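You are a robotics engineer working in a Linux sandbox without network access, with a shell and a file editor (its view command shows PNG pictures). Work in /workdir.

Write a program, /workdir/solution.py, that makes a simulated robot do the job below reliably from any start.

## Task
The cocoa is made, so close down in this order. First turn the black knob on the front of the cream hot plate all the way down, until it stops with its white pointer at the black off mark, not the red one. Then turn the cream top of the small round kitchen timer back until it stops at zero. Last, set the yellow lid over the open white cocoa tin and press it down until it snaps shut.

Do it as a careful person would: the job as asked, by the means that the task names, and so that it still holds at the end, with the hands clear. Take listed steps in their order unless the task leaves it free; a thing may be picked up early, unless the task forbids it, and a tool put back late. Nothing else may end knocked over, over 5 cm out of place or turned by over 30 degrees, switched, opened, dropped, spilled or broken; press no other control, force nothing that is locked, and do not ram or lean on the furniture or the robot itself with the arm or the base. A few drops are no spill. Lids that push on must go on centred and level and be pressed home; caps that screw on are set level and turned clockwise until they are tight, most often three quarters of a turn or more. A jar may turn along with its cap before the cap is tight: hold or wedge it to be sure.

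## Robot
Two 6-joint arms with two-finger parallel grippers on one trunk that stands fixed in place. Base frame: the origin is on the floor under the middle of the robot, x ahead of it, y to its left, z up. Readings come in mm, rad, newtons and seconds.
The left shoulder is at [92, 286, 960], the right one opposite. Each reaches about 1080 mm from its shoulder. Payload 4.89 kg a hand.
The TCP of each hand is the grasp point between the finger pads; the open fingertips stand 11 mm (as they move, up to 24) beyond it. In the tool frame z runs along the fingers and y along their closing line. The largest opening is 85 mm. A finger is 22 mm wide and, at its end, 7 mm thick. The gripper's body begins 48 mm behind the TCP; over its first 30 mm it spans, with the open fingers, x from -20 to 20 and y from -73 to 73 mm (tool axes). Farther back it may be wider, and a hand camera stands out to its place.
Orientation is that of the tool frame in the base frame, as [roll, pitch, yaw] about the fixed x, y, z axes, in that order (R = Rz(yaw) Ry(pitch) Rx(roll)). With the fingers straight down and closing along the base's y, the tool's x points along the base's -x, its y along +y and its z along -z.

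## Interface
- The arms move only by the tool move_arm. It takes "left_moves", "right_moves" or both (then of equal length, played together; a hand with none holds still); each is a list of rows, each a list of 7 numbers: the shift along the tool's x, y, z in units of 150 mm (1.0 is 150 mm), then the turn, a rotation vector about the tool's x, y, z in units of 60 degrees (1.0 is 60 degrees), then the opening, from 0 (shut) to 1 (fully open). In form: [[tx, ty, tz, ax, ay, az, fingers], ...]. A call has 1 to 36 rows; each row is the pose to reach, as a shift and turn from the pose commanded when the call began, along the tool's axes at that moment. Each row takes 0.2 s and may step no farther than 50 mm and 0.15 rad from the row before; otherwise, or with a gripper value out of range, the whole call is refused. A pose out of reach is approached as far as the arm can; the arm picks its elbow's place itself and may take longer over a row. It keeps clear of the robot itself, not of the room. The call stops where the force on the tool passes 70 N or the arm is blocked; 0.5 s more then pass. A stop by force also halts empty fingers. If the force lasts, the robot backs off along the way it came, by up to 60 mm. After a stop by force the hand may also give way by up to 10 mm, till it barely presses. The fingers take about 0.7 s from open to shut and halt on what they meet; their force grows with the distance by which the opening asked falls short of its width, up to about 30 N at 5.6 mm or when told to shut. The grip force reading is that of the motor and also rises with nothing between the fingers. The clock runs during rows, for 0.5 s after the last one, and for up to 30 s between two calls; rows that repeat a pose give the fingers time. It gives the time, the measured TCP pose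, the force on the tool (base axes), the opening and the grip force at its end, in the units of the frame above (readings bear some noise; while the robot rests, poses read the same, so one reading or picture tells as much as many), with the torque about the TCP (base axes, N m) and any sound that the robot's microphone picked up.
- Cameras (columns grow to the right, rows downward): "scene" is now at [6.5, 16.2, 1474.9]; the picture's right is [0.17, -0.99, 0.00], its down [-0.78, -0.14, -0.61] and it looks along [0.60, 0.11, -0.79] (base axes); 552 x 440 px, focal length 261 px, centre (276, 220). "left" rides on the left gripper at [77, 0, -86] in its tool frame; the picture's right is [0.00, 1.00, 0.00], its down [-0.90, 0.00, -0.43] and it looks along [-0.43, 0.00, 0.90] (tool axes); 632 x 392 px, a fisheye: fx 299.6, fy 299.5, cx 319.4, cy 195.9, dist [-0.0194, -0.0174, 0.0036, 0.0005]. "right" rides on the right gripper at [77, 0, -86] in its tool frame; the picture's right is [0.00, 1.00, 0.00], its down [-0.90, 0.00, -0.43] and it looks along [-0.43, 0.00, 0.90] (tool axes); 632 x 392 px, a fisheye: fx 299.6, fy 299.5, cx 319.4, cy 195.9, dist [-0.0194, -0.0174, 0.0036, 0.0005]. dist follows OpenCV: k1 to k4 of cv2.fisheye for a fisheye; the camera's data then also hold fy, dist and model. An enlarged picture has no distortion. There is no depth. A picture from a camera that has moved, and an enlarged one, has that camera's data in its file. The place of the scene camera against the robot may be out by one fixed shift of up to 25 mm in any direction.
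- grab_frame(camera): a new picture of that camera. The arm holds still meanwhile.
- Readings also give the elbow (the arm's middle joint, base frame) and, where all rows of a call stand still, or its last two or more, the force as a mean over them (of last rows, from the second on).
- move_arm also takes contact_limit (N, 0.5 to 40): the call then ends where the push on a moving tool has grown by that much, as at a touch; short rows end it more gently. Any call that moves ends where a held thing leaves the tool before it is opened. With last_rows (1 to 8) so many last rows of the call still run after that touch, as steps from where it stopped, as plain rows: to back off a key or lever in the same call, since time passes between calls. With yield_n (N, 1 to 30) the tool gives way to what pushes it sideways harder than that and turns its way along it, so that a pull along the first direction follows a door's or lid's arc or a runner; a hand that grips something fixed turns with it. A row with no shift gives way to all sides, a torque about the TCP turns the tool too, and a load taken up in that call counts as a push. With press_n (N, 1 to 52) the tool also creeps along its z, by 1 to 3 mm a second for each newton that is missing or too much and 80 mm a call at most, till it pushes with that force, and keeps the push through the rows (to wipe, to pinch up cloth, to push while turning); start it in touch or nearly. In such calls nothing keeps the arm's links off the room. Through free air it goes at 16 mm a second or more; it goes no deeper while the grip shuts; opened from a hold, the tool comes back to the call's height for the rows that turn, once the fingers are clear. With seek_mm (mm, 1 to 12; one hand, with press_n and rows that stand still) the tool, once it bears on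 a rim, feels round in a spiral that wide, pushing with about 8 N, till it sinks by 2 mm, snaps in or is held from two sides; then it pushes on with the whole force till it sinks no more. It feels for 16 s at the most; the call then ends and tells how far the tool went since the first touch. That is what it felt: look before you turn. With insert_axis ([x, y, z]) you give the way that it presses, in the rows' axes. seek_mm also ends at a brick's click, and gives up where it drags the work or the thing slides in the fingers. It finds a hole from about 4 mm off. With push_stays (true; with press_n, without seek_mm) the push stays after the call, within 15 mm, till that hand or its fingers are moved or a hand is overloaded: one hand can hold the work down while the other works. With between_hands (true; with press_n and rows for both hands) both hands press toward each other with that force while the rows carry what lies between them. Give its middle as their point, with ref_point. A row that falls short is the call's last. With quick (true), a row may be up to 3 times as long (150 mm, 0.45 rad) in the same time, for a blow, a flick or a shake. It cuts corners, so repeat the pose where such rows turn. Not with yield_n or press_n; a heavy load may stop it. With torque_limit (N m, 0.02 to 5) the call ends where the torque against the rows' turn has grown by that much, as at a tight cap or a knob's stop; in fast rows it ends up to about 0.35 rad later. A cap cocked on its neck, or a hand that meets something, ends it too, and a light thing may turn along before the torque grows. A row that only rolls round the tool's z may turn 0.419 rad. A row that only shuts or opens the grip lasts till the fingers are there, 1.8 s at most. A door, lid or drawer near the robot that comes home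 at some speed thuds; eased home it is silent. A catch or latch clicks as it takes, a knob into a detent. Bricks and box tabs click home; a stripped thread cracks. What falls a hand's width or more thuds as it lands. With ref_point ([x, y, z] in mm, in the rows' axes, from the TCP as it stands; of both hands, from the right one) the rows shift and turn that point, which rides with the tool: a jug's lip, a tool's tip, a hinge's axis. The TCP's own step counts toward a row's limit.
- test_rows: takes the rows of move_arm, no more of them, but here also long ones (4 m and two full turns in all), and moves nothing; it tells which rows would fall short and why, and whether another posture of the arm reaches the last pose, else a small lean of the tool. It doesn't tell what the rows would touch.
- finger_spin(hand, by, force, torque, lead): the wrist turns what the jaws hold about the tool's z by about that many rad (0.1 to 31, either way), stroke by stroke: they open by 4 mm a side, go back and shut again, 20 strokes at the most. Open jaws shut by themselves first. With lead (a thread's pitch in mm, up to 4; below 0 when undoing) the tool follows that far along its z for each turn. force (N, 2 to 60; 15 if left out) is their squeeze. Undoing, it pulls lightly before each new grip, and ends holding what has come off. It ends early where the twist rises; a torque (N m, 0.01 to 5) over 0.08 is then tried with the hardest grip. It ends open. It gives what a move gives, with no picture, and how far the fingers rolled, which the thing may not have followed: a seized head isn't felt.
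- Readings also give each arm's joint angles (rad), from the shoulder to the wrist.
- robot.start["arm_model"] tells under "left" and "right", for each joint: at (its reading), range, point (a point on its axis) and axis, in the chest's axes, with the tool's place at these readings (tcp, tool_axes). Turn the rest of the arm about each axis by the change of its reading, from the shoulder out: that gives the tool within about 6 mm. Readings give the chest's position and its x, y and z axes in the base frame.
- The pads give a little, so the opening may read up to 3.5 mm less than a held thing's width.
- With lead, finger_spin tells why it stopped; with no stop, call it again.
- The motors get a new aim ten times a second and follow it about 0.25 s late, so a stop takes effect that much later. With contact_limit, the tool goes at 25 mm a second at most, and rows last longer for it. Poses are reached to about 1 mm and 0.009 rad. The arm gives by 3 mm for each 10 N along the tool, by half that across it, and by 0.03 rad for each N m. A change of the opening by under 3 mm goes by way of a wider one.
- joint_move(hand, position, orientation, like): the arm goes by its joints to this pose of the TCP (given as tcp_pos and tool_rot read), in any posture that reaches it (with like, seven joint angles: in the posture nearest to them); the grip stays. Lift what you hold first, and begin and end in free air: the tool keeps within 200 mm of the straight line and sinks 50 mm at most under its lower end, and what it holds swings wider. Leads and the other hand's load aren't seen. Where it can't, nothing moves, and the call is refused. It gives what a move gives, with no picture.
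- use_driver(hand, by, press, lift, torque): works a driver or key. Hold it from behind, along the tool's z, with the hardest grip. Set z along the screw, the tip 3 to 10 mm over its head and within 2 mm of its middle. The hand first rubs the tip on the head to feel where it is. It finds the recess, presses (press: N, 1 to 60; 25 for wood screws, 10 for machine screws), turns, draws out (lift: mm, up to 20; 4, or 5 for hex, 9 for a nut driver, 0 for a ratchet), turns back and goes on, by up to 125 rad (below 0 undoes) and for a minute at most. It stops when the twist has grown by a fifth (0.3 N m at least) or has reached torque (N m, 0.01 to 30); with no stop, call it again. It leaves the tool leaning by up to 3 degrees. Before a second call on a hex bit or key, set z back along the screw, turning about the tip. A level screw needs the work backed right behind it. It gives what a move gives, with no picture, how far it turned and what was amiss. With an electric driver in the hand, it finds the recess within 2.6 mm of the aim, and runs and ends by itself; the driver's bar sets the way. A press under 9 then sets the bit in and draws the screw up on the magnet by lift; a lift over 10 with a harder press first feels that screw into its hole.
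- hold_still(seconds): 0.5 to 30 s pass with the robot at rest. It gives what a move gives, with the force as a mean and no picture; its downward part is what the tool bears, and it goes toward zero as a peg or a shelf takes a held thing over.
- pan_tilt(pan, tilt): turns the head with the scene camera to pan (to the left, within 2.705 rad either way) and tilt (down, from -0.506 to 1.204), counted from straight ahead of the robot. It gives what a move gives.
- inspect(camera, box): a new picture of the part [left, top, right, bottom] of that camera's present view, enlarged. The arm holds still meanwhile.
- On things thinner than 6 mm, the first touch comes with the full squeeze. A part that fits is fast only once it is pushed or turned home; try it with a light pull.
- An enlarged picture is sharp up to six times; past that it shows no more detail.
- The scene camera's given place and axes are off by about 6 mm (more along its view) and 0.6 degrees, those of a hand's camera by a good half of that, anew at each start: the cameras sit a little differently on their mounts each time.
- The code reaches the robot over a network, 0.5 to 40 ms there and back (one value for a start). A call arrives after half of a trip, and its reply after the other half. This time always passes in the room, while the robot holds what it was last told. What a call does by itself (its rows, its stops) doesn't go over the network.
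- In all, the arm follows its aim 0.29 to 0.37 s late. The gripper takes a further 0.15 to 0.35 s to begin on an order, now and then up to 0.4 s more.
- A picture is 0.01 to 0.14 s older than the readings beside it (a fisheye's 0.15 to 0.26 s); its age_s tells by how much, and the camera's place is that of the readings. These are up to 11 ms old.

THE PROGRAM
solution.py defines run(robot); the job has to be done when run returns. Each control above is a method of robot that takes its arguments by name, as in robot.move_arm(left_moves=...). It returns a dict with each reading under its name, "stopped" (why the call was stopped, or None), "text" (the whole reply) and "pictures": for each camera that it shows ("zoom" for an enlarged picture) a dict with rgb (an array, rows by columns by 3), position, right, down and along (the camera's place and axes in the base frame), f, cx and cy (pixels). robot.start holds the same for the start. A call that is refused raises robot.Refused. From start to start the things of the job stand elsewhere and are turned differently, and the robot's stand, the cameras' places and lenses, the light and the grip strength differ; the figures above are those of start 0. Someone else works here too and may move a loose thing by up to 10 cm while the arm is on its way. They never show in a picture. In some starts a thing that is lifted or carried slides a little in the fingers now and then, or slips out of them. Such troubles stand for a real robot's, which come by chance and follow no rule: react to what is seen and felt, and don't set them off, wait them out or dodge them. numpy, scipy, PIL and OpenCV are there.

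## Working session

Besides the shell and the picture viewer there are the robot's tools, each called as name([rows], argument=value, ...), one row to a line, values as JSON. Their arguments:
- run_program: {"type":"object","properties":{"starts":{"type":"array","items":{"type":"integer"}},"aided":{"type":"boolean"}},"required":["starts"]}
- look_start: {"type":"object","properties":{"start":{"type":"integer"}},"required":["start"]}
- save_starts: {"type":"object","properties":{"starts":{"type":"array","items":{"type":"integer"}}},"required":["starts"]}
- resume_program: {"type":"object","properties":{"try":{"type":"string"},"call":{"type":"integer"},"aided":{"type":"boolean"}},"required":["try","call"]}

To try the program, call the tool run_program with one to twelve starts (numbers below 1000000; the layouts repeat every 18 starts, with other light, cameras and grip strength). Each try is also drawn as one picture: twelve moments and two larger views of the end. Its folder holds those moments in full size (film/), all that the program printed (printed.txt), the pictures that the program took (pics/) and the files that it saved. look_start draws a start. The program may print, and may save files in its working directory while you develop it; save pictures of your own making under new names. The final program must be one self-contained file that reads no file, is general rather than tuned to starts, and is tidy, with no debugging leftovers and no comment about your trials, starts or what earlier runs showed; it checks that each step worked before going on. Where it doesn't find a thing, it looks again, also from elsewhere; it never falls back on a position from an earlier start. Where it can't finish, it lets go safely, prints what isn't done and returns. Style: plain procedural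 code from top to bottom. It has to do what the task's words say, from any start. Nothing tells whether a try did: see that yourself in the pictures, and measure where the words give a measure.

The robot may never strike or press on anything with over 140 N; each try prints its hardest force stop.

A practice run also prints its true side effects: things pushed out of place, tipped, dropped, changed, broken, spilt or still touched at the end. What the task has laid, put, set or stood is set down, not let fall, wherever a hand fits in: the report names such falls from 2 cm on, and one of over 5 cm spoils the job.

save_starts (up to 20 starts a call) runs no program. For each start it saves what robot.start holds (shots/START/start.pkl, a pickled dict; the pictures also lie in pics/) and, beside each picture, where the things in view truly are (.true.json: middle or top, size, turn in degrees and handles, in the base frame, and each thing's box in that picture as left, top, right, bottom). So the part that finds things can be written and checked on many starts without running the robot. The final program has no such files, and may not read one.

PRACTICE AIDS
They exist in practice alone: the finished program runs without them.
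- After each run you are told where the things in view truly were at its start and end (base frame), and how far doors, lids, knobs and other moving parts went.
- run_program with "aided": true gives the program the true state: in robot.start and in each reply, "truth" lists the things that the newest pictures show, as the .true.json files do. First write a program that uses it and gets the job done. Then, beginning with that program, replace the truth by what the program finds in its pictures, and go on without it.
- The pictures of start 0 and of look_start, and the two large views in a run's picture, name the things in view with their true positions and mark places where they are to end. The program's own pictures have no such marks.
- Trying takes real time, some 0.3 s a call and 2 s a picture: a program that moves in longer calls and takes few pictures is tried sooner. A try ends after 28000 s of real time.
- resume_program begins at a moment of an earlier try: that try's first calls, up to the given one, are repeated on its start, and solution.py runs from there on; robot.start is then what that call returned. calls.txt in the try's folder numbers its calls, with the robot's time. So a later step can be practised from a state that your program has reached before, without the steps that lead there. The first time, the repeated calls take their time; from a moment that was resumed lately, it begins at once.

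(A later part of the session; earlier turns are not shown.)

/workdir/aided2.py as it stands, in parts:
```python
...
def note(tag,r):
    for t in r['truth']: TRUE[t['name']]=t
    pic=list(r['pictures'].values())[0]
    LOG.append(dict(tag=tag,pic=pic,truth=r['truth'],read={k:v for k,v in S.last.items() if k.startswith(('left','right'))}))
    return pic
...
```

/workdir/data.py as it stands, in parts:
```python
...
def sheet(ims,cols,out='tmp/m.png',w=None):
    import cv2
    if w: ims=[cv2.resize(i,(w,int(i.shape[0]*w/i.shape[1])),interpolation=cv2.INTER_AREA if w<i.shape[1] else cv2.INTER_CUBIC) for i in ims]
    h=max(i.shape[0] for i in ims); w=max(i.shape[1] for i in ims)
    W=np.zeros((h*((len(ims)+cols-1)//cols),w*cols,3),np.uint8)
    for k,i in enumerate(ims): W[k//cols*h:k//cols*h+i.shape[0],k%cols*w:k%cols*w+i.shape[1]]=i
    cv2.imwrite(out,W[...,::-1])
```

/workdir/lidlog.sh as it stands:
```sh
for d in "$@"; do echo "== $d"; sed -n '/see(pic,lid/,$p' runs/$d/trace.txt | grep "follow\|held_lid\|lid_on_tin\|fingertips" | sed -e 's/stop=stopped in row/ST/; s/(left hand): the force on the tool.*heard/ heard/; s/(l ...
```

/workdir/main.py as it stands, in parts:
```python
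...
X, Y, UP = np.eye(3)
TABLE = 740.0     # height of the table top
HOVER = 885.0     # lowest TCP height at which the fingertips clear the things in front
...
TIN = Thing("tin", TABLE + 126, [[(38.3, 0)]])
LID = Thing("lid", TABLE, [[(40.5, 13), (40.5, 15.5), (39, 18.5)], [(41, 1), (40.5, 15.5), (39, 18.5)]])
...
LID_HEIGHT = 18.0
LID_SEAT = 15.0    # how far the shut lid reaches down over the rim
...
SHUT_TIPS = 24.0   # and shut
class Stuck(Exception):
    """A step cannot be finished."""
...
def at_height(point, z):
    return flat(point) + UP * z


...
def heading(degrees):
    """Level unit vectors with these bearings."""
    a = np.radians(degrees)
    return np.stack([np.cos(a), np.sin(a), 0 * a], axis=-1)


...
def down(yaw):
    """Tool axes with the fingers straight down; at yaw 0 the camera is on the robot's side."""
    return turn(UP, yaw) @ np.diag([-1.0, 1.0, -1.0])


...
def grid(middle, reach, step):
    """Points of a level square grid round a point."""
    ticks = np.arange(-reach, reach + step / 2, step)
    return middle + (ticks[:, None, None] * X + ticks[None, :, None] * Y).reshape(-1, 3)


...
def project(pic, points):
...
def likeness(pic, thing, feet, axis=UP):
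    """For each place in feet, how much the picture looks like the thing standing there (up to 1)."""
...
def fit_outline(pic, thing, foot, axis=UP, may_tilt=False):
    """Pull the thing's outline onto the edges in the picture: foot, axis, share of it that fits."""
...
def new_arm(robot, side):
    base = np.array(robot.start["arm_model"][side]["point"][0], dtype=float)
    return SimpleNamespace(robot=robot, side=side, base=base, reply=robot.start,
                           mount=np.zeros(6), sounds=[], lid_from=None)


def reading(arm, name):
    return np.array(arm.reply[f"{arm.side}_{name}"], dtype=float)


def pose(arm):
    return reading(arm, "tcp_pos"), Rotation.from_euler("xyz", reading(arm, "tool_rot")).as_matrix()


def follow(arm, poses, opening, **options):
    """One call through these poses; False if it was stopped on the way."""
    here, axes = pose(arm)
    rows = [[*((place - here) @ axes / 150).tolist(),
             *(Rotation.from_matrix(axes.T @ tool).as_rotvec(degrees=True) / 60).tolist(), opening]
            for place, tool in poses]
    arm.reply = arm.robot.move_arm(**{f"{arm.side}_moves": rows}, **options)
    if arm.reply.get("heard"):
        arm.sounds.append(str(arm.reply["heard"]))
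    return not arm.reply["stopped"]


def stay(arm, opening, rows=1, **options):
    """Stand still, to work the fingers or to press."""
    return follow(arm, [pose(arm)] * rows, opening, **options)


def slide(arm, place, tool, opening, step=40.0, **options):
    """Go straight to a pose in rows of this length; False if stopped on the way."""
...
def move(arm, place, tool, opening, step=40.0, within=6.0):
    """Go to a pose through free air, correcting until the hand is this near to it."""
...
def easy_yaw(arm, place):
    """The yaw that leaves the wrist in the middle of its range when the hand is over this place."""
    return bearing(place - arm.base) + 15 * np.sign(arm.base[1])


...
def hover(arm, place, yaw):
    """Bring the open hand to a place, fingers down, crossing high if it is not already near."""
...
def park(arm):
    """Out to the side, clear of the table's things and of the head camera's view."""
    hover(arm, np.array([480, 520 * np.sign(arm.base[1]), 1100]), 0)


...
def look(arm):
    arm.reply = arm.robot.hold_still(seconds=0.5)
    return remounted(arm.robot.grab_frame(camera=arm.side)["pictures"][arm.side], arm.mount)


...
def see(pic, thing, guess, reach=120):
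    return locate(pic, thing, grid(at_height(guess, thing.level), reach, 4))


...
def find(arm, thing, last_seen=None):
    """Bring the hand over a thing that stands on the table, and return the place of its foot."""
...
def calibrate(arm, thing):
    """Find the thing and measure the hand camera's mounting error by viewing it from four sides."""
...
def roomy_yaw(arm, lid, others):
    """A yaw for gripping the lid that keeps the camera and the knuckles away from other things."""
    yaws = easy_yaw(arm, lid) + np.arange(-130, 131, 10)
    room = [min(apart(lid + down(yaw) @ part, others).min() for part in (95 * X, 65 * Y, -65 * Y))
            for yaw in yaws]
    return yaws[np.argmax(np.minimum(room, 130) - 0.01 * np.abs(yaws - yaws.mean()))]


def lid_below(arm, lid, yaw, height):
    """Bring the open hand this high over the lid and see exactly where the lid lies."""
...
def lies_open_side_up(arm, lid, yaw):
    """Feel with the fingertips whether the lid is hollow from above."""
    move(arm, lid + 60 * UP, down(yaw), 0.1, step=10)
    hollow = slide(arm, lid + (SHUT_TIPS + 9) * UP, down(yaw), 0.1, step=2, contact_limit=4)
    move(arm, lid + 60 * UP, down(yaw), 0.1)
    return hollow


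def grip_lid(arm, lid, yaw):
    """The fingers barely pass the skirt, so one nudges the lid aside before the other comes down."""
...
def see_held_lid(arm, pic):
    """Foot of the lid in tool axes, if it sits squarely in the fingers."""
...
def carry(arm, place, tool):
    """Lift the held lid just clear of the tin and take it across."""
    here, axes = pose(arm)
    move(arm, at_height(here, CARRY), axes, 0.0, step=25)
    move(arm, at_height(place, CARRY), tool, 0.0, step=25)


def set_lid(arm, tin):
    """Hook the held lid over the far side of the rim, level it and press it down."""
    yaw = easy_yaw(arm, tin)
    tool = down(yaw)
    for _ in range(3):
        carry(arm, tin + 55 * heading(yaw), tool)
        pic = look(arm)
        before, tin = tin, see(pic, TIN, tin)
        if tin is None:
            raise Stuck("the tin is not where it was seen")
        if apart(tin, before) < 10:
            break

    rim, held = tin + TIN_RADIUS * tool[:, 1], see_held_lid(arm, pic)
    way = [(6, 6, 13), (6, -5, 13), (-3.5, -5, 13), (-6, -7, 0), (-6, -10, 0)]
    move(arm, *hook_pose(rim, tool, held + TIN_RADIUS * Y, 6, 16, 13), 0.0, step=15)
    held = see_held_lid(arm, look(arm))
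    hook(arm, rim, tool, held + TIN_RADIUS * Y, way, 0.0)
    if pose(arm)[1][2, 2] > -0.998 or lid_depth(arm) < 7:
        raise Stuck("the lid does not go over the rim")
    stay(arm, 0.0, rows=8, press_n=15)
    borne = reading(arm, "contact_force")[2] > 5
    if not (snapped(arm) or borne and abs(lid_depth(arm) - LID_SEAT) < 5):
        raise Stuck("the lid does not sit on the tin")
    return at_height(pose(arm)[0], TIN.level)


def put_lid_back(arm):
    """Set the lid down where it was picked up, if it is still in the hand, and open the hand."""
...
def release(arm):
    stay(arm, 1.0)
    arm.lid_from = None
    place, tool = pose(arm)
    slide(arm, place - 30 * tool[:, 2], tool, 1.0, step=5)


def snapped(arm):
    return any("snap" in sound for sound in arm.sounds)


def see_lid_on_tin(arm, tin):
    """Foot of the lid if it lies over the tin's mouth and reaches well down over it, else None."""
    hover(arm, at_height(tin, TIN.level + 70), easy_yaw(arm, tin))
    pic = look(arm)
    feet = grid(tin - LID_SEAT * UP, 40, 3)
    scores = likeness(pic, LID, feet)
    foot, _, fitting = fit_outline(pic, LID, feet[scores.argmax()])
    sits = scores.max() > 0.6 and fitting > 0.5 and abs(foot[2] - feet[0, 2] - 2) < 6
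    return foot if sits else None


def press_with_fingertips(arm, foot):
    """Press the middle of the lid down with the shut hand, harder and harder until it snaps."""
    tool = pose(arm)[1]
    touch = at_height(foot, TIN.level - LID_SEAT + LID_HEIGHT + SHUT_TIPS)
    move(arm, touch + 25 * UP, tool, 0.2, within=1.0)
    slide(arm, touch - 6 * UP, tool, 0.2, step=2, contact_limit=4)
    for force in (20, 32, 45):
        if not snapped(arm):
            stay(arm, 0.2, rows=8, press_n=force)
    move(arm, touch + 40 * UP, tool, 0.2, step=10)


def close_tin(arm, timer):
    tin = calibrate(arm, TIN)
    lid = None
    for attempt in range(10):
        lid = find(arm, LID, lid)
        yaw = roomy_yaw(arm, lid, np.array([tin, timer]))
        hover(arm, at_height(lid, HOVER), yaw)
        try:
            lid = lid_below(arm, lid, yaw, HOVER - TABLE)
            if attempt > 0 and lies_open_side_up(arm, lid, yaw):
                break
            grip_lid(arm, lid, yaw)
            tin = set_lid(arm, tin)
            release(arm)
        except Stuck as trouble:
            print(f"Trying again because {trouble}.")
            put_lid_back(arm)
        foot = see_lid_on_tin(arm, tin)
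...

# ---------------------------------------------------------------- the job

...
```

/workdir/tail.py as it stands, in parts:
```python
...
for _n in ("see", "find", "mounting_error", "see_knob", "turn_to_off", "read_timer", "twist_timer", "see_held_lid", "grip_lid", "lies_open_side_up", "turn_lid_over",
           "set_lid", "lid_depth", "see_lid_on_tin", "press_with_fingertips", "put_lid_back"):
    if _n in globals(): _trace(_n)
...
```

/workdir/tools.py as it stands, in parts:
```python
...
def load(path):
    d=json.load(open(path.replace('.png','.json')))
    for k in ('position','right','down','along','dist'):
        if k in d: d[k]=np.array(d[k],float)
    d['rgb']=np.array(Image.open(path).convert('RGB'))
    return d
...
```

View /workdir/runs/025_start57/film.png

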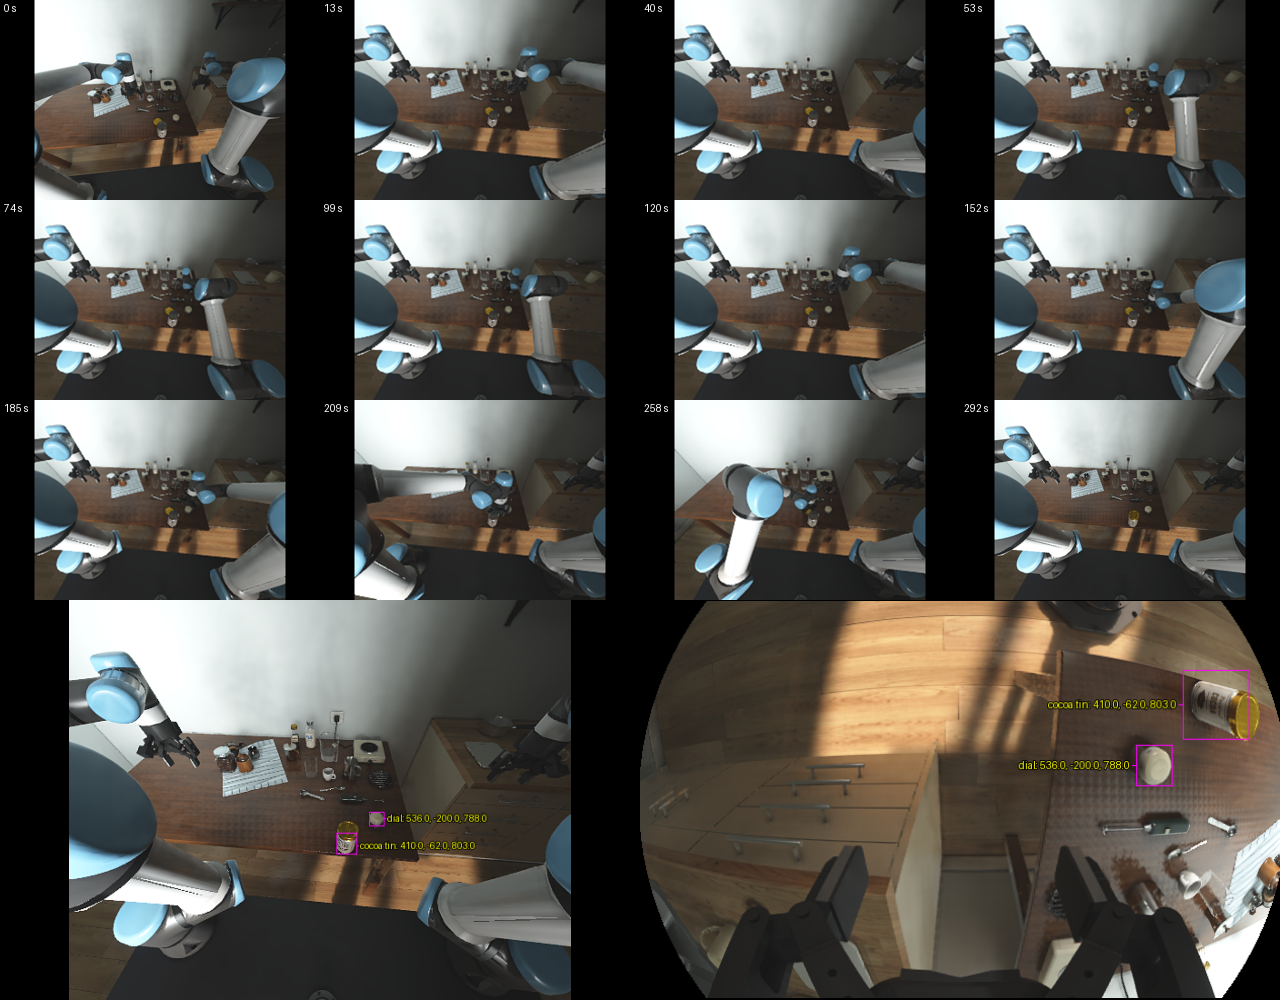

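```bash
cd /workdir && sed -n '/see(pic,lid/,$p' runs/025_start54/trace.txt | cut -c1-260; bash lidlog.sh 025_start57 025_start59 025_start62
```

```text
  224 see(pic,lid,[542.  75. 740.]) -> [571.3  70.  740. ]
  224 find(L,lid,None) -> [571.3  70.  740. ]
  227 see(pic,lid,[571.3  70.  740. ],12) -> [571.4  69.8 740. ]
  230 see(pic,lid,[571.4  69.8 740. ],12) -> [571.   69.8 740. ]
  236   follow l n=32 open=1.00 {'contact_limit': 4} -> tcp [571.2  68.4 762.2] miss [0.9 0.5 7.2] F [-0.4 -0.5  1.4] M [4. 2. 1.] w 85.2 g 0.0 stop=stopped in row 23 (left hand): the force on the tool changed by as much as was asked; the commanded pose now li
  238 see(pic,lid,[571.   69.8 740. ],12) -> [570.4  68.1 740. ]
  248   follow l n=32 open=1.00 {'contact_limit': 4} -> tcp [570.2  66.  754.3] miss [ 0.1 -0.1 -0.7] F [-0.4 -0.7  0.1] M [ 0.  0. -3.] w 85.2 g 0.2 stop=None heard=None
  250 grip_lid(L,[571.4  69.8 740. ],-19.4) -> None
  255   follow l n=17 open=0.00 {} -> tcp [620.3 413.3 919.6] miss [ -9.4 -69.   -0.4] F [-0.9 -0.8  0.2] M [14. -4. -2.] w 0.0 g 22.9 stop=stopped in row 16 (left hand): the held thing left the tool; the commanded pose is now the measured one heard=thud
  259 put_lid_back(L) -> None
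  261 see_lid_on_tin(L,[577.9 463.7 866. ]) -> None
  264 see(pic,tin,[577.9 463.7 866. ]) -> [582.7 469.6 866. ]
  264 find(L,tin,[577.9 463.7 866. ]) -> [582.7 469.6 866. ]
  268 see(pic,lid,[571.4  69.8 740. ]) -> None
  278 see(pic,lid,[587.5 296.  740. ]) -> [622.3 296.5 740. ]
  278 find(L,lid,[571.4  69.8 740. ]) -> [622.3 296.5 740. ]
  282 see(pic,lid,[622.3 296.5 740. ],12) -> [622.1 296.4 740. ]
  287   follow l n=14 open=0.10 {'contact_limit': 4} -> tcp [622.5 296.2 782.2] miss [ 0.4 -0.2  9.2] F [-0.2 -0.1  1.6] M [0. 3. 2.] w 7.5 g 0.1 stop=stopped in row 12 (left hand): the force on the tool changed by as much as was asked; the commanded pose now 
  288 lies_open_side_up(L,[622.1 296.4 740. ],-27.4) -> False
  290 see(pic,lid,[622.1 296.4 740. ],12) -> [622.3 296.4 740. ]
  297   follow l n=32 open=1.00 {'contact_limit': 4} -> tcp [622.  295.4 762.1] miss [0.7 0.8 7.1] F [ 0.8 -0.2 -0.1] M [-1.  2.  0.] w 85.4 g 0.1 stop=stopped in row 25 (left hand): the force on the tool changed by as much as was asked; the commanded pose now
  299 see(pic,lid,[622.3 296.4 740. ],12) -> [621.8 295.5 740. ]
  306   follow l n=32 open=1.00 {'contact_limit': 4} -> tcp [621.2 294.1 761.3] miss [-0.1  0.5  6.3] F [-1.3  0.2  0.8] M [3. 1. 0.] w 85.4 g 0.0 stop=stopped in row 25 (left hand): the force on the tool changed by as much as was asked; the commanded pose now
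  308 see(pic,lid,[621.8 295.5 740. ],12) -> [621.1 294.  740. ]
  315   follow l n=32 open=1.00 {'contact_limit': 4} -> tcp [620.8 292.5 762.7] miss [0.4 0.4 7.7] F [-1.6 -0.8  3.5] M [-17.   4.  -4.] w 85.4 g 0.1 stop=stopped in row 24 (left hand): the force on the tool changed by as much as was asked; the commanded pose 
  317 see(pic,lid,[621.1 294.  740. ],12) -> [620.2 291.8 740. ]
  323   follow l n=32 open=1.00 {'contact_limit': 4} -> tcp [620.2 290.8 762.2] miss [0.3 1.  7.2] F [-0.4  0.9  0. ] M [-1. -2.  2.] w 85.4 g 0.0 stop=stopped in row 24 (left hand): the force on the tool changed by as much as was asked; the commanded pose now
  326 see(pic,lid,[620.2 291.8 740. ],12) -> [619.7 290.1 740. ]
  332   follow l n=32 open=1.00 {'contact_limit': 4} -> tcp [619.2 289.6 762.2] miss [0.6 1.2 7.2] F [-1.3  0.1  1.6] M [-7.  1.  2.] w 85.4 g 0.7 stop=stopped in row 24 (left hand): the force on the tool changed by as much as was asked; the commanded pose now
  334 see(pic,lid,[619.7 290.1 740. ],12) -> [619.  288.8 740. ]
  343   follow l n=32 open=1.00 {'contact_limit': 4} -> tcp [617.8 288.7 755. ] miss [0.  1.5 0. ] F [0.7 0.3 0. ] M [-2.  2. -3.] w 85.4 g 0.1 stop=None heard=None
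  345 grip_lid(L,[622.1 296.4 740. ],-27.4) -> None
  350 see(pic,tin,[582.7 469.6 866. ]) -> [583.  469.9 866. ]
  350 see_held_lid(L,pic) -> [-1.  -0.4 15.3]
  353 see_held_lid(L,pic) -> [-0.5 -0.2 15. ]
  361   follow l n=32 open=0.00 {'contact_limit': 4} -> tcp [584.7 464.6 870.9] miss [ 0.2  0.3 -0.1] F [-1.   0.8  0.2] M [ 3. -1. -1.] w 84.3 g 27.5 stop=None heard=None
  362 see_held_lid(L,pic) -> [-1.  -0.4 14.7]
  362 lid_depth(L) -> 9.8
  365   follow l n=8 open=0.00 {'press_n': 15} -> tcp [585.  465.6 864.9] miss [ 0.3  1.1 -6. ] F [-3.5  2.6 15. ] M [11.  9.  5.] w 84.1 g 27.9 stop=None heard=snap
  365 set_lid(L,[582.7 469.6 866. ]) -> [585.  465.6 866. ]
  371 see_lid_on_tin(L,[585.  465.6 866. ]) -> [585.5 465.4 852.7]
== 025_start57
 256 n=32 open=1.00 {'cl': 4} -> miss [0.8 0.3 1. ] F [ 0. -0.6 0.1] M [-1. 1. 0.] w 85.2 g 0.2 
 264 held -> [ 1.6 -0.4 15.5]
 267 held -> [ 1.6 -0.3 15.7]
 276 n=32 open=0.00 {'cl': 4} -> miss [ 1.6 -0.5 0.2] F [-0.1 1.5 0.4] M [ 4. -1. 0.] w 84.4 g 29.4 
 277 held -> [ 1.7 -0.1 15.3]
 280 n=8 open=0.00 {'press_n': 15} -> miss [ 0.6 1. -5.4] F [-1.4 5.6 13.6] M [ 15. -12. 6.] w 84.0 g 29.2 heard=snap
 287 see_lid_on_tin(L,[410.9 -62.8 866. ]) -> [408.3 -60.4 853.7]
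== 025_start59
 239 n=32 open=1.00 {'cl': 4} -> miss [0.1 1.1 0.7] F [ 0. -0.2 -1. ] M [-2. 0. -2.] w 85.2 g 0.0 
 247 held -> [-0.5 0.2 16.5]
 250 held -> [-0.6 0.4 16.2]
 261 n=32 open=0.00 {'cl': 4} -> miss [-0.8 -0.4 0.6] F [0.5 0.4 0.2] M [-1. -2. 1.] w 85.2 g 29.1 
 262 held -> [-0.7 0.2 16.4]
 264 n=8 open=0.00 {'press_n': 15} -> miss [ 0.7 -0.4 -8.2] F [-3.8 1.4 14.9] M [ -2. 6. -12.] w 84.8 g 28.4 heard=snap
 270 see_lid_on_tin(L,[510.3 126.4 866. ]) -> [510.5 126.5 851.4]
== 025_start62
 248 n=32 open=1.00 {'cl': 4} -> miss [ 0.1 0.3 -1.4] F [-0.2 0.4 -0.3] M [-3. 3. 3.] w 85.3 g 0.0 
 257 held -> [-0.8 1.1 13.9]
 259 held -> [-0.9 0.9 13.4]
 268 n=32 open=0.00 {'cl': 4} -> miss [-0.5 0.7 0.7] F [-0.7 1.7 0. ] M [2. 2. 2.] w 85.3 g 22.4 
 270 held -> [-1.1 0.9 13.9]
 272 n=8 open=0.00 {'press_n': 15} -> miss [ 0.8 0.4 -10.6] F [-1.7 2.6 11.7] M [ 3. 5. -11.] w 84.1 g 22.2 
 273 held -> [0.3 0.9 7. ]
 275 n=1 open=1.00 {} -> miss [-0.1 0. 0.3] F [ 0. -0.6 -0.3] M [-1. -1. -1.] w 85.2 g 0.1 heard=snap
 280 see_lid_on_tin(L,[624.8 425.8 866. ]) -> [623. 426.8 854.9]
```

```bash
cd /workdir && cat data.py tools.py; ls runs/025_start62 runs/025_start62/film; ls runs/025_start62/pics | tail -8; tail -25 runs/025_start62/calls.txt | cut -c1-250
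```

```text
import pickle,glob,numpy as np
def logs():
    out={}
    for f in sorted(glob.glob('runs/011_*/log.pkl')+glob.glob('runs/016_*/log.pkl')):
        out[int(f.split('start')[1].split('/')[0])]=f
    return out
def get(f,tag):
    return [e for e in pickle.load(open(f,'rb')) if e['tag']==tag]
def T(e,n):
    x=[t for t in e['truth'] if t['name']==n]
    return x[0] if x else None
def sheet(ims,cols,out='tmp/m.png',w=None):
    import cv2
    if w: ims=[cv2.resize(i,(w,int(i.shape[0]*w/i.shape[1])),interpolation=cv2.INTER_AREA if w<i.shape[1] else cv2.INTER_CUBIC) for i in ims]
    h=max(i.shape[0] for i in ims); w=max(i.shape[1] for i in ims)
    W=np.zeros((h*((len(ims)+cols-1)//cols),w*cols,3),np.uint8)
    for k,i in enumerate(ims): W[k//cols*h:k//cols*h+i.shape[0],k%cols*w:k%cols*w+i.shape[1]]=i
    cv2.imwrite(out,W[...,::-1])
import json, numpy as np, cv2
from PIL import Image
def load(path):
    d=json.load(open(path.replace('.png','.json')))
    for k in ('position','right','down','along','dist'):
        if k in d: d[k]=np.array(d[k],float)
    d['rgb']=np.array(Image.open(path).convert('RGB'))
    return d
def rays(pic, uv):
    uv=np.atleast_2d(np.array(uv,float))
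    x=(uv[:,0]-pic['cx'])/pic['f']; y=(uv[:,1]-pic['cy'])/pic.get('fy',pic['f'])
    if pic.get('model')=='fisheye':
        td=np.hypot(x,y); t=td.copy(); k=pic['dist']
        for _ in range(10): t=td/(1+k[0]*t**2+k[1]*t**4+k[2]*t**6+k[3]*t**8)
        s=np.sin(t)/np.maximum(td,1e-9); x,y,z=x*s,y*s,np.cos(t)
    else: z=np.ones_like(x)
    d=x[:,None]*pic['right']+y[:,None]*pic['down']+z[:,None]*pic['along']
    return d/np.linalg.norm(d,axis=1)[:,None]
def onz(pic,uv,z):
    d=rays(pic,uv); return pic['position']+d*((z-pic['position'][2])/d[:,2])[:,None]
runs/025_start62:
calls.txt
film
film.png
pics
printed.txt
solution.py
trace.txt

runs/025_start62/film:
00_0s.png
01_12s.png
02_37s.png
03_52s.png
04_70s.png
05_89s.png
06_121s.png
07_147s.png
08_179s.png
09_205s.png
10_249s.png
11_283s.png
203_left.json
203_left.png
209_left.json
209_left.png
212_left.json
212_left.png
218_left.json
218_left.png
166 247.9 s move_arm
167 249.2 s move_arm
168 251.3 s move_arm
169 255.6 s move_arm
170 256.6 s hold_still
171 256.6 s grab_frame
172 258.3 s move_arm
173 259.3 s hold_still
174 259.3 s grab_frame
175 260.5 s move_arm
176 261.4 s move_arm
177 268.5 s move_arm
178 269.5 s hold_still
179 269.5 s grab_frame
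180 271.9 s move_arm
181 272.9 s hold_still
182 272.9 s grab_frame
183 275.0 s move_arm
184 276.9 s move_arm
185 277.9 s move_arm
186 278.8 s move_arm
187 279.9 s hold_still
188 279.9 s grab_frame
189 281.6 s move_arm
190 283.3 s move_arm
```

```bash
cd /workdir && python - <<'E'
from main import *
from tools import load
from data import sheet
import glob
ims=[]
for run,c in (('025_start62',(624,426,860)),('025_start63',(629,231,860)),('025_start58',(588,239,860))):
    fs=sorted(glob.glob(f'runs/{run}/pics/*left.png'))[-2:]
    for f in fs:
        p=load(f); u,v=project(p,np.array(c,float)).astype(int)
        ims.append(p['rgb'][max(v-120,0):v+120,u-150:u+150])
sheet(ims,2,w=600)
E
```

```text
(no output)
```

View /workdir/tmp/m.png

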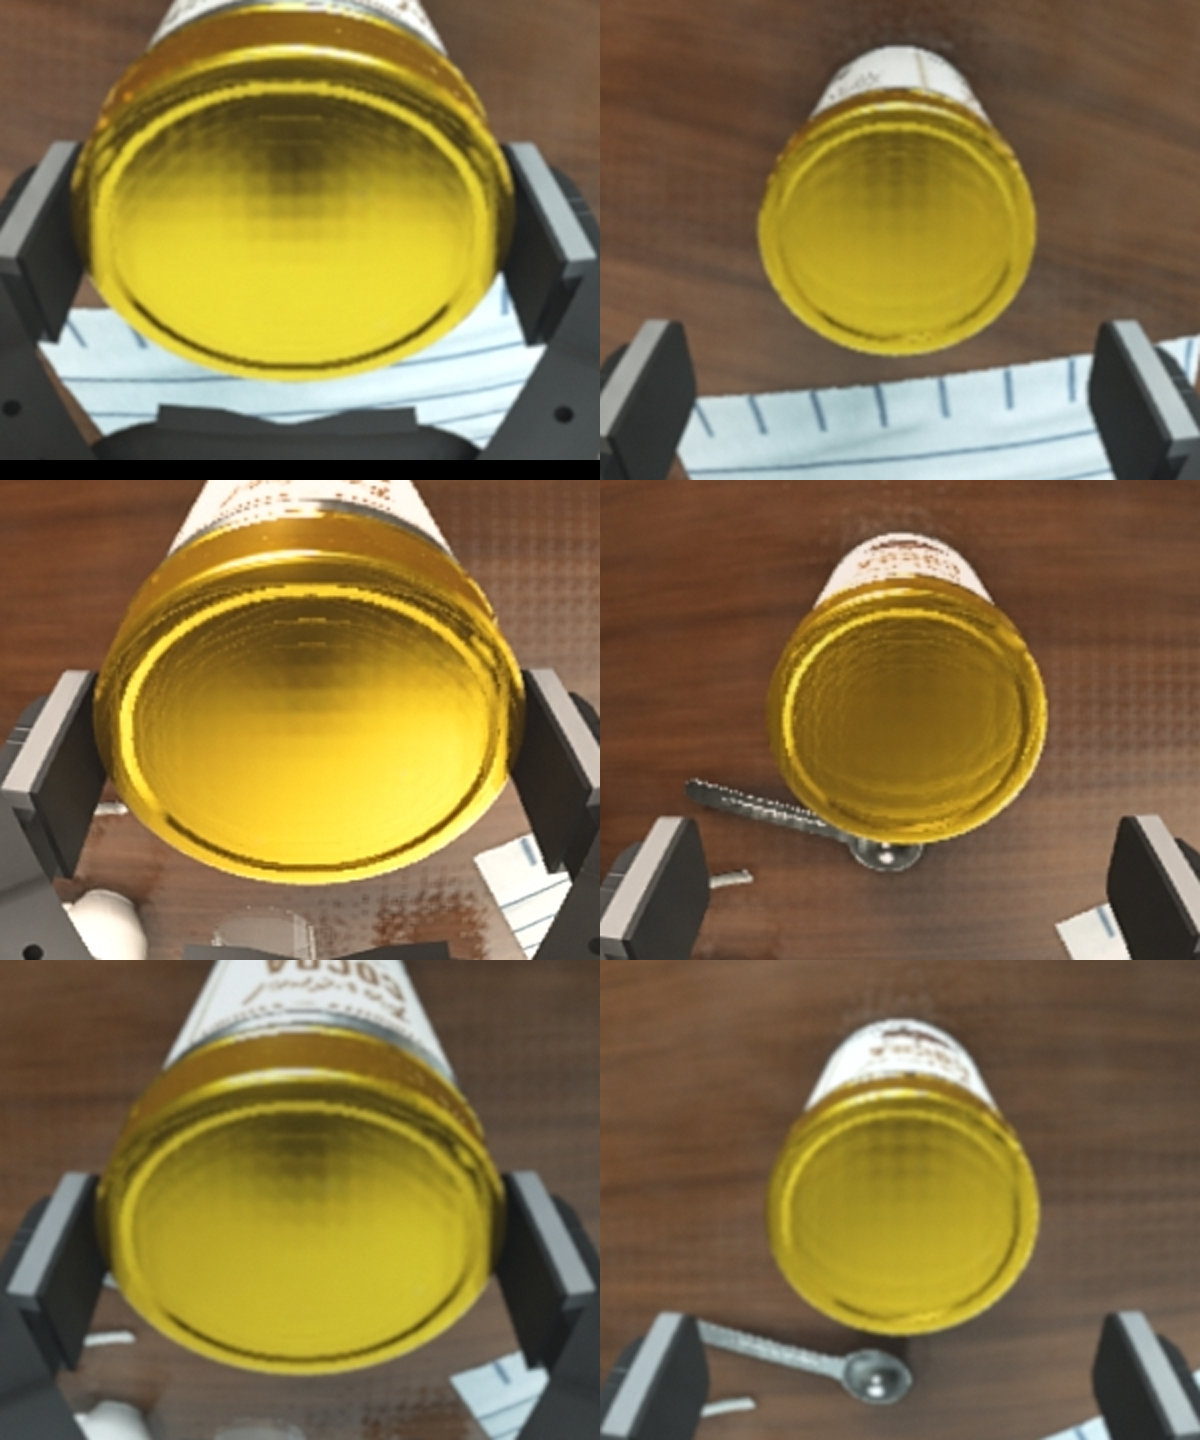

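```bash
cd /workdir && cat main.py tail.py > solution.py && cat >> solution.py <<'E'

def run(robot):
    robot.start.setdefault("arm_model", {"left": {"point": [[92, 286, 960]]}})
    arm = new_arm(robot, "left")
    tin = np.array([624.8, 425.8, 866.])
    foot = see_lid_on_tin(arm, tin)
    print("foot", foot)
    tool = pose(arm)[1]
    touch = at_height(foot, TIN.level - LID_SEAT + LID_HEIGHT + SHUT_TIPS)
    move(arm, touch + 25 * UP, tool, 0.2, within=1.0)
    slide(arm, touch - 6 * UP, tool, 0.2, step=2, contact_limit=4)
    print(arm.reply["text"])
    for force in (5, 20, 32, 5):
        stay(arm, 0.2, rows=8, press_n=force)
        print(force, pose(arm)[0], reading(arm, "contact_force"), arm.reply.get("heard"))
    move(arm, touch + 40 * UP, tool, 0.2, step=10)
    print("foot", see_lid_on_tin(arm, tin))
    park(arm)
E
```

```text
(no output)
```

resume_program(try="025_start62", call=184)

```text
start 62: the program crashed; ended at 279 s after 4 calls; force stops 0; side effects: none; picture: runs/026_start62/film.png
truly, at the start (base frame, mm): dial middle [533.0, -128.0, 788.0], turned to 89.3 degrees (shut 0.0, open 355.0); cocoa tin middle [624.0, 431.0, 803.0], turned -142.0 degrees; kitchen timer middle [533.0, -128.0, 757.0], turned 114.0 degrees; frother whisk middle [725.0, -180.0, 753.0], turned to -0.0 degrees (shut 0.0, open 360.0); frother switch middle [725.0, -60.0, 769.0], slid to 0.0 (shut 0.0, open 8.0); lid middle [570.0, 20.0, 749.0], turned -90.0 degrees; battery milk frother middle [725.0, -49.0, 753.0], turned -90.0 degrees; steel measuring spoon middle [737.0, 167.0, 743.0], turned 75.0 degrees
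truly, at the end (base frame, mm): dial middle [533.0, -129.0, 788.0], turned to 0.0 degrees (shut 0.0, open 355.0); cocoa tin middle [622.0, 430.0, 803.0], turned -139.0 degrees; lid middle [622.0, 429.0, 869.0], turned 4.0 degrees; steel measuring spoon middle [737.0, 167.0, 743.0], turned 75.0 degrees; coffee funnel basket middle [942.0, 604.0, 800.0], turned -33.0 degrees; wooden grounds cup middle [937.0, 601.0, 778.0], turned -70.0 degrees; tall tumbler middle [910.0, 190.0, 798.0], turned -90.0 degrees; jar lid middle [931.0, 708.0, 863.0], turned 8.0 degrees; striped tea towel middle [984.0, 579.0, 741.0]; coffee bean jar middle [931.0, 708.0, 805.0], turned 8.0 degrees
truly, parts that move: dial turns from 0 (shut) to 355 (open) degrees: 89.3 at the start, -0 to 89.3 on the way, 0 at the end; frother whisk turns from 0 (shut) to 360 (open) degrees: -0 at the start, -0 to -0 on the way, -0 at the end; frother switch slides from 0 (shut) to 8 (open) mm: 0 at the start, 0 to 0 on the way, 0 at the end; moka pot lid turns from 0 (shut) to 112 (open) degrees: -0 at the start, -0 to -0 on the way, -0 at the end
foot None
Traceback (most recent call last):
  File "solution.py", line 862, in run
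    touch = at_height(foot, TIN.level - LID_SEAT + LID_HEIGHT + SHUT_TIPS)
  File "solution.py", line 64, in at_height
    return flat(point) + UP * z
           ~~~~^^^^^^^
  File "solution.py", line 55, in flat
    return v * [1, 1, 0]
           ~~^~~~~~~~~~~
TypeError: can't multiply sequence by non-int of type 'NoneType'
```

```bash
cd /workdir && ls runs/026_start62/pics | tail -4; python - <<'E'
from main import *
from tools import load
from data import sheet
import glob
ims=[]
f=sorted(glob.glob(f'runs/026_start62/pics/*left.png'))[-1]
p=load(f); u,v=project(p,np.array((622,429,869),float)).astype(int)
ims.append(p['rgb'][max(v-120,0):v+120,u-150:u+150])
feet = grid(np.array([624.8, 425.8, 866.]) - LID_SEAT * UP, 40, 3)
sc=likeness(p,LID,feet); print(sc.max(), fit_outline(p,LID,feet[sc.argmax()]), fit_outline(p,LID,feet[sc.argmax()],may_tilt=True))
sheet(ims,1,w=900)
E
```

```text
221_left.json
221_left.png
0.9941914 (array([617.36948931, 427.02204233, 859.83634112]), array([-4.78948981e-05, -2.96368640e-04,  9.99999955e-01]), np.float64(0.75)) (array([617.46380566, 427.30893499, 859.88617024]), array([ 0.02724699, -0.08584691,  0.9959357 ]), np.float64(0.8444444444444444))
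```

View /workdir/tmp/m.png

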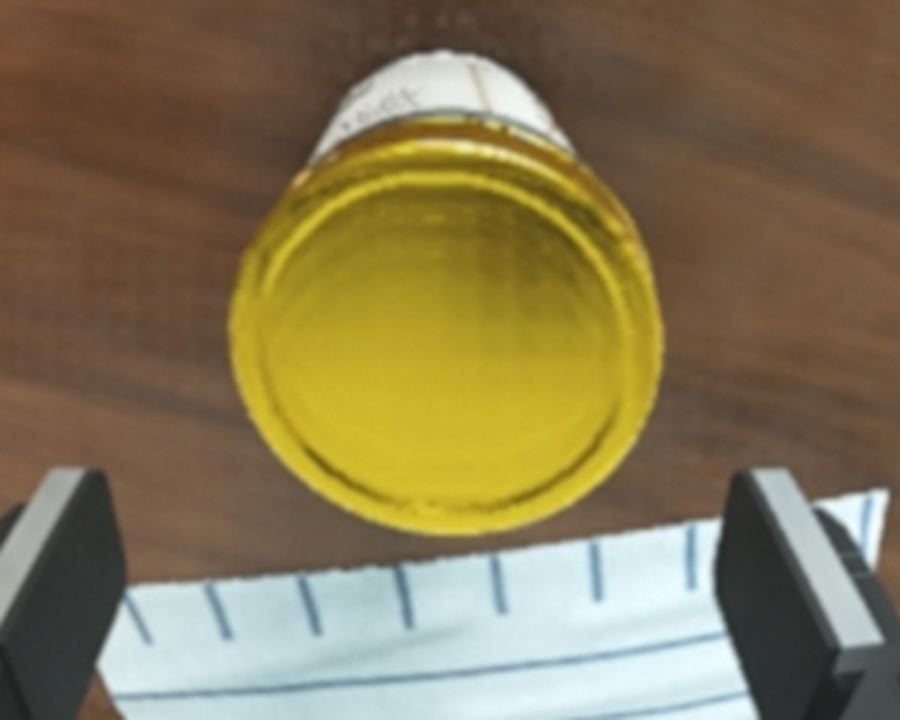

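```bash
cd /workdir && cat main.py tail.py > solution.py && cat >> solution.py <<'E'

def run(robot):
    robot.start.setdefault("arm_model", {"left": {"point": [[92, 286, 960]]}})
    arm = new_arm(robot, "left")
    tin = np.array([622, 430, 866.])
    foot = tin
    hover(arm, at_height(tin, TIN.level + 70), easy_yaw(arm, tin))
    tool = pose(arm)[1]
    touch = at_height(foot, TIN.level - LID_SEAT + LID_HEIGHT + SHUT_TIPS)
    move(arm, touch + 25 * UP, tool, 0.2, within=1.0)
    slide(arm, touch - 6 * UP, tool, 0.2, step=2, contact_limit=4)
    print("touch", pose(arm)[0] - touch)
    for force in (10, 20, 32):
        stay(arm, 0.2, rows=8, press_n=force)
        print(force, pose(arm)[0] - touch, reading(arm, "contact_force"), arm.reply.get("heard"))
    move(arm, touch + 40 * UP, tool, 0.2, step=10)
    print("foot", see_lid_on_tin(arm, tin))
E
```

```text
(no output)
```

resume_program(try="025_start62", call=184)

```text
start 62: the program crashed; ended at 293 s after 10 calls; force stops 0; side effects: none; picture: runs/027_start62/film.png
truly, at the start (base frame, mm): dial middle [533.0, -128.0, 788.0], turned to 89.3 degrees (shut 0.0, open 355.0); cocoa tin middle [624.0, 431.0, 803.0], turned -142.0 degrees; kitchen timer middle [533.0, -128.0, 757.0], turned 114.0 degrees; frother whisk middle [725.0, -180.0, 753.0], turned to -0.0 degrees (shut 0.0, open 360.0); frother switch middle [725.0, -60.0, 769.0], slid to 0.0 (shut 0.0, open 8.0); lid middle [570.0, 20.0, 749.0], turned -90.0 degrees; battery milk frother middle [725.0, -49.0, 753.0], turned -90.0 degrees; steel measuring spoon middle [737.0, 167.0, 743.0], turned 75.0 degrees
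truly, at the end (base frame, mm): dial middle [533.0, -129.0, 788.0], turned to 0.0 degrees (shut 0.0, open 355.0); cocoa tin middle [622.0, 430.0, 803.0], turned -139.0 degrees; lid middle [622.0, 430.0, 860.0], turned 3.0 degrees; steel measuring spoon middle [737.0, 167.0, 743.0], turned 75.0 degrees; coffee funnel basket middle [942.0, 604.0, 800.0], turned -33.0 degrees; wooden grounds cup middle [937.0, 601.0, 778.0], turned -70.0 degrees; tall tumbler middle [910.0, 190.0, 798.0], turned -90.0 degrees; striped tea towel middle [984.0, 579.0, 741.0]; coffee bean jar middle [931.0, 708.0, 805.0], turned 8.0 degrees
truly, parts that move: dial turns from 0 (shut) to 355 (open) degrees: 89.3 at the start, 0 to 89.3 on the way, 0 at the end; frother whisk turns from 0 (shut) to 360 (open) degrees: -0 at the start, -0 to -0 on the way, -0 at the end; frother switch slides from 0 (shut) to 8 (open) mm: 0 at the start, 0 to 0 on the way, 0 at the end; moka pot lid turns from 0 (shut) to 112 (open) degrees: -0 at the start, -0 to -0 on the way, -0 at the end
touch [ 1.3 -0.8  1.4]
10 [ 0.7 -1.4  1.1] [0.1 0.7 9. ] None
20 [ 1.1 -1.3 -0.1] [-0.9  0.  21.3] snap
32 [ 1.6 -1.6 -0.6] [-4.1  0.2 31.7] None
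Traceback (most recent call last):
  File "solution.py", line 869, in run
    move(arm, touch + 40 * UP, tool, 0.2, step=10)
    ~~~~^^^^^^^^^^^^^^^^^^^^^^^^^^^^^^^^^^^^^^^^^^
  File "solution.py", line 327, in move
    raise Stuck(f"a move {arm.reply['stopped']}")
<run_path>.Stuck: a move stopped in row 5 (left hand): the held thing left the tool; the commanded pose is now the measured one
```

```bash
cd /workdir && cp main.py tmp/main_v2.py && python - <<'E'
s=open('main.py').read()
def rep(a,b,n=1):
    global s
    assert s.count(a)==n,(a,s.count(a))
    s=s.replace(a,b)
rep("mount=np.zeros(6), sounds=[], lid_from=None)","mount=np.zeros(6), snapped=False, lid_from=None)")
rep('''def reading(arm, name):''','''def note(arm, reply):
    """Keep the readings of a reply, and whether the lid was heard to snap."""
    arm.reply = reply
    arm.snapped |= "snap" in str(reply.get("heard"))


def reading(arm, name):''')
rep('''    arm.reply = arm.robot.move_arm(**{f"{arm.side}_moves": rows}, **options)
    if arm.reply.get("heard"):
        arm.sounds.append(str(arm.reply["heard"]))
''','''    note(arm, arm.robot.move_arm(**{f"{arm.side}_moves": rows}, **options))
''')
rep("    arm.reply = arm.robot.hold_still(seconds=0.5)\n","    note(arm, arm.robot.hold_still(seconds=0.5))\n")
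rep('''def snapped(arm):
    return any("snap" in sound for sound in arm.sounds)


''','')
s=s.replace("snapped(arm)","arm.snapped")
i=s.index("def see_lid_on_tin"); j=s.index("# ---------------------------------------------------------------- the job")
s=s[:i]+'''def see_lid_on_tin(arm, tin):
    """Foot of the lid if it lies on top of the tin, else None."""
    hover(arm, at_height(tin, TIN.level + 70), easy_yaw(arm, tin))
    pic = look(arm)
    feet = grid(tin - LID_SEAT / 2 * UP, 45, 3)
    scores = likeness(pic, LID, feet)
    foot, _, fitting = fit_outline(pic, LID, feet[scores.argmax()], may_tilt=True)
    return foot if scores.max() > 0.6 and fitting > 0.5 and abs(foot[2] - feet[0, 2]) < 15 else None


def press_home(arm, foot, tin):
    """Press the middle of the lid with the fingertips; True once it has snapped and is right down."""
    tool = pose(arm)[1]
    home = at_height(foot, TIN.level - LID_SEAT + LID_HEIGHT + SHUT_TIPS)
    move(arm, home + 30 * UP, tool, 0.2, within=1.0)
    slide(arm, home - 6 * UP, tool, 0.2, step=2, contact_limit=4)
    if pose(arm)[0][2] > home[2] + 3:
        slide(arm, at_height(tin, pose(arm)[0][2]), tool, 0.2, step=1, press_n=4)
    if pose(arm)[0][2] > home[2] + 3:
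        stay(arm, 0.2, press_n=10, seek_mm=6)
    for force in (25, 35, 45):
        stay(arm, 0.2, rows=8, press_n=force)
        shut = arm.snapped and abs(pose(arm)[0][2] - home[2]) < 2.5
        if shut:
            break
    slide(arm, pose(arm)[0] + 40 * UP, tool, 0.2, step=10)
    return shut


def close_tin(arm, timer):
    tin = calibrate(arm, TIN)
    lid = None
    for attempt in range(10):
        lid = find(arm, LID, lid)
        yaw = roomy_yaw(arm, lid, np.array([tin, timer]))
        hover(arm, at_height(lid, HOVER), yaw)
        try:
            lid = lid_below(arm, lid, yaw, HOVER - TABLE)
            if attempt > 0 and lies_open_side_up(arm, lid, yaw):
                break
            grip_lid(arm, lid, yaw)
            tin = set_lid(arm, tin)
            release(arm)
        except Stuck as trouble:
            print(f"Trying again because {trouble}.")
            put_lid_back(arm)
        for _ in range(3):
            foot = see_lid_on_tin(arm, tin)
            if foot is None:
                break
            if press_home(arm, foot, tin):
                return
        else:
            raise Stuck("the lid is on the tin but does not snap shut")
        tin = find(arm, TIN, tin)
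    raise Stuck("the lid could not be set on the tin")


'''+s[j:]
open('main.py','w').write(s)
t=open('tail.py').read().replace('"press_with_fingertips"','"press_home"')
open('tail.py','w').write(t)
E
sed -i 's/fingertips/press_home/' lidlog.sh
grep -n "" runs/025_start62/trace.txt | grep -n "zero\|read_timer\|find" | cut -c1-150; awk '$2>170 && $2<215' runs/025_start62/calls.txt
```

```text
2:2:   12 find(R,timer,None) -> [ 531.4 -129.3  740. ]
20:20:  117 find(R,timer,[ 531.4 -129.3  740. ]) -> [ 532.6 -128.6  740. ]
25:25:  136 read_timer(R,[ 532.6 -128.6  740. ]) -> 76.0
32:32:  165 find(R,timer,[ 532.6 -128.6  740. ]) -> [ 532.8 -129.8  740. ]
37:37:  184 read_timer(R,[ 532.8 -129.8  740. ]) -> -0.2
39:39:  196 find(L,tin,None) -> [619.2 427.2 866. ]
46:46:  232 find(L,lid,None) -> [570.5  19.9 740. ]
111 170.5 s hold_still
112 170.5 s grab_frame
113 170.6 s inspect
114 173.9 s move_arm
115 174.9 s hold_still
116 174.9 s grab_frame
117 175.0 s inspect
118 178.3 s move_arm
119 179.3 s hold_still
120 179.3 s grab_frame
121 179.4 s inspect
122 182.8 s move_arm
123 183.8 s hold_still
124 183.8 s grab_frame
125 183.8 s inspect
126 185.8 s move_arm
127 189.7 s move_arm
128 190.6 s move_arm
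129 191.6 s pan_tilt
130 191.7 s grab_frame
131 193.6 s move_arm
132 194.9 s move_arm
133 195.9 s hold_still
134 195.9 s grab_frame
135 200.4 s move_arm
136 201.4 s hold_still
137 201.4 s grab_frame
138 204.8 s move_arm
139 205.8 s hold_still
140 205.8 s grab_frame
141 206.9 s move_arm
142 210.2 s move_arm
143 211.3 s hold_still
144 211.3 s grab_frame
145 214.6 s move_arm
```

```bash
cd /workdir && cat main.py tail.py > solution.py && cat >> solution.py <<'E'

def run(robot):
    robot.start.setdefault("arm_model", {"left": {"point": [[92, 286, 960]]}})
    arm = new_arm(robot, "left")
    tin = calibrate(arm, TIN)
    lid = find(arm, LID)
    yaw = roomy_yaw(arm, lid, np.array([tin, [533, -129, 740]]))
    hover(arm, at_height(lid, HOVER), yaw)
    lid = lid_below(arm, lid, yaw, HOVER - TABLE)
    grip_lid(arm, lid, yaw)
    yaw = easy_yaw(arm, tin)
    carry(arm, tin + 55 * heading(yaw), down(yaw))
    pic = look(arm)
    print(repr(arm.mount.tolist()), see(pic, TIN, tin), see_held_lid(arm, pic), arm.base, arm.lid_from)
E
```

```text
(no output)
```

resume_program(try="025_start62", call=127)

```text
start 62: the program ran to its end; ended at 289 s after 67 calls; force stops 0; side effects: cocoa tin/cap is still touched; picture: runs/028_start62/film.png
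truly, at the start (base frame, mm): dial middle [533.0, -128.0, 788.0], turned to 89.3 degrees (shut 0.0, open 355.0); cocoa tin middle [624.0, 431.0, 803.0], turned -142.0 degrees; kitchen timer middle [533.0, -128.0, 757.0], turned 114.0 degrees; frother whisk middle [725.0, -180.0, 753.0], turned to -0.0 degrees (shut 0.0, open 360.0); frother switch middle [725.0, -60.0, 769.0], slid to 0.0 (shut 0.0, open 8.0); lid middle [570.0, 20.0, 749.0], turned -90.0 degrees; battery milk frother middle [725.0, -49.0, 753.0], turned -90.0 degrees; steel measuring spoon middle [737.0, 167.0, 743.0], turned 75.0 degrees
truly, at the end (base frame, mm): dial middle [533.0, -129.0, 788.0], turned to 0.0 degrees (shut 0.0, open 355.0); cocoa tin middle [624.0, 431.0, 803.0], turned -142.0 degrees; lid middle [675.0, 441.0, 918.0], turned -18.0 degrees; steel measuring spoon middle [737.0, 167.0, 743.0], turned 75.0 degrees; coffee funnel basket middle [942.0, 604.0, 800.0], turned -33.0 degrees; wooden grounds cup middle [937.0, 601.0, 778.0], turned -70.0 degrees; tall tumbler middle [910.0, 190.0, 798.0], turned -90.0 degrees; jar lid middle [931.0, 708.0, 863.0], turned 8.0 degrees; striped tea towel middle [984.0, 579.0, 741.0]; coffee bean jar middle [931.0, 708.0, 805.0], turned 8.0 degrees; moka pot lid middle [1060.0, 340.0, 836.0], turned to -0.0 degrees (shut 0.0, open 112.0); moka pot top middle [1050.0, 323.0, 787.0], turned 60.0 degrees; espresso cup middle [880.0, 80.0, 768.0], turned -120.0 degrees; moka boiler middle [1060.0, 589.0, 772.0], turned 143.0 degrees
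truly, parts that move: dial turns from 0 (shut) to 355 (open) degrees: 89.3 at the start, -0 to 89.3 on the way, 0 at the end; frother whisk turns from 0 (shut) to 360 (open) degrees: -0 at the start, -0 to -0 on the way, -0 at the end; frother switch slides from 0 (shut) to 8 (open) mm: 0 at the start, 0 to 0 on the way, 0 at the end; hot plate dial turns from -170 (shut) to 0 (open) degrees: -170 at the start, -170 to -170 on the way, -170 at the end; moka pot lid turns from 0 (shut) to 112 (open) degrees: -0 at the start, -0 to -0 on the way, -0 at the end
[2.26173787698472, 3.6319443554578044, -0.06414982360692605, -0.0036533307955483726, 0.0015753679241803376, 0.0005316842321377437] [623.6 431.6 866. ] [ 1.   0.9 14.6] [ 60. 420.   0.] (array([563.6,  16.5, 754.9]), array([[-0.6,  0.8, -0. ],
       [ 0.8,  0.6, -0. ],
       [-0. , -0. , -1. ]]))
```

```bash
cd /workdir && tail -2 runs/028_start62/calls.txt && cat > tmp/askew.py <<'E'

def run(robot):
    robot.start.setdefault("arm_model", {"left": {"point": [[60, 420, 0]]}})
    arm = new_arm(robot, "left")
    arm.mount = np.array([2.26173787698472, 3.6319443554578044, -0.06414982360692605, -0.0036533307955483726, 0.0015753679241803376, 0.0005316842321377437])
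    tin = np.array([623.6, 431.6, 866.])
    tool = pose(arm)[1]
    move(arm, tin + OFF + 15 * UP, tool, 0.0, step=15, within=1)
    stay(arm, 1.0, rows=3)
    release(arm)
    for _ in range(3):
        foot = see_lid_on_tin(arm, tin)
        print("foot", foot)
        if foot is None: break
        if press_home(arm, foot, tin):
            print("shut"); break
E
(cat main.py tail.py tmp/askew.py; echo "OFF=np.array([5,-5,15.])") > solution.py
```

```text
193 289.3 s hold_still
194 289.3 s grab_frame
```

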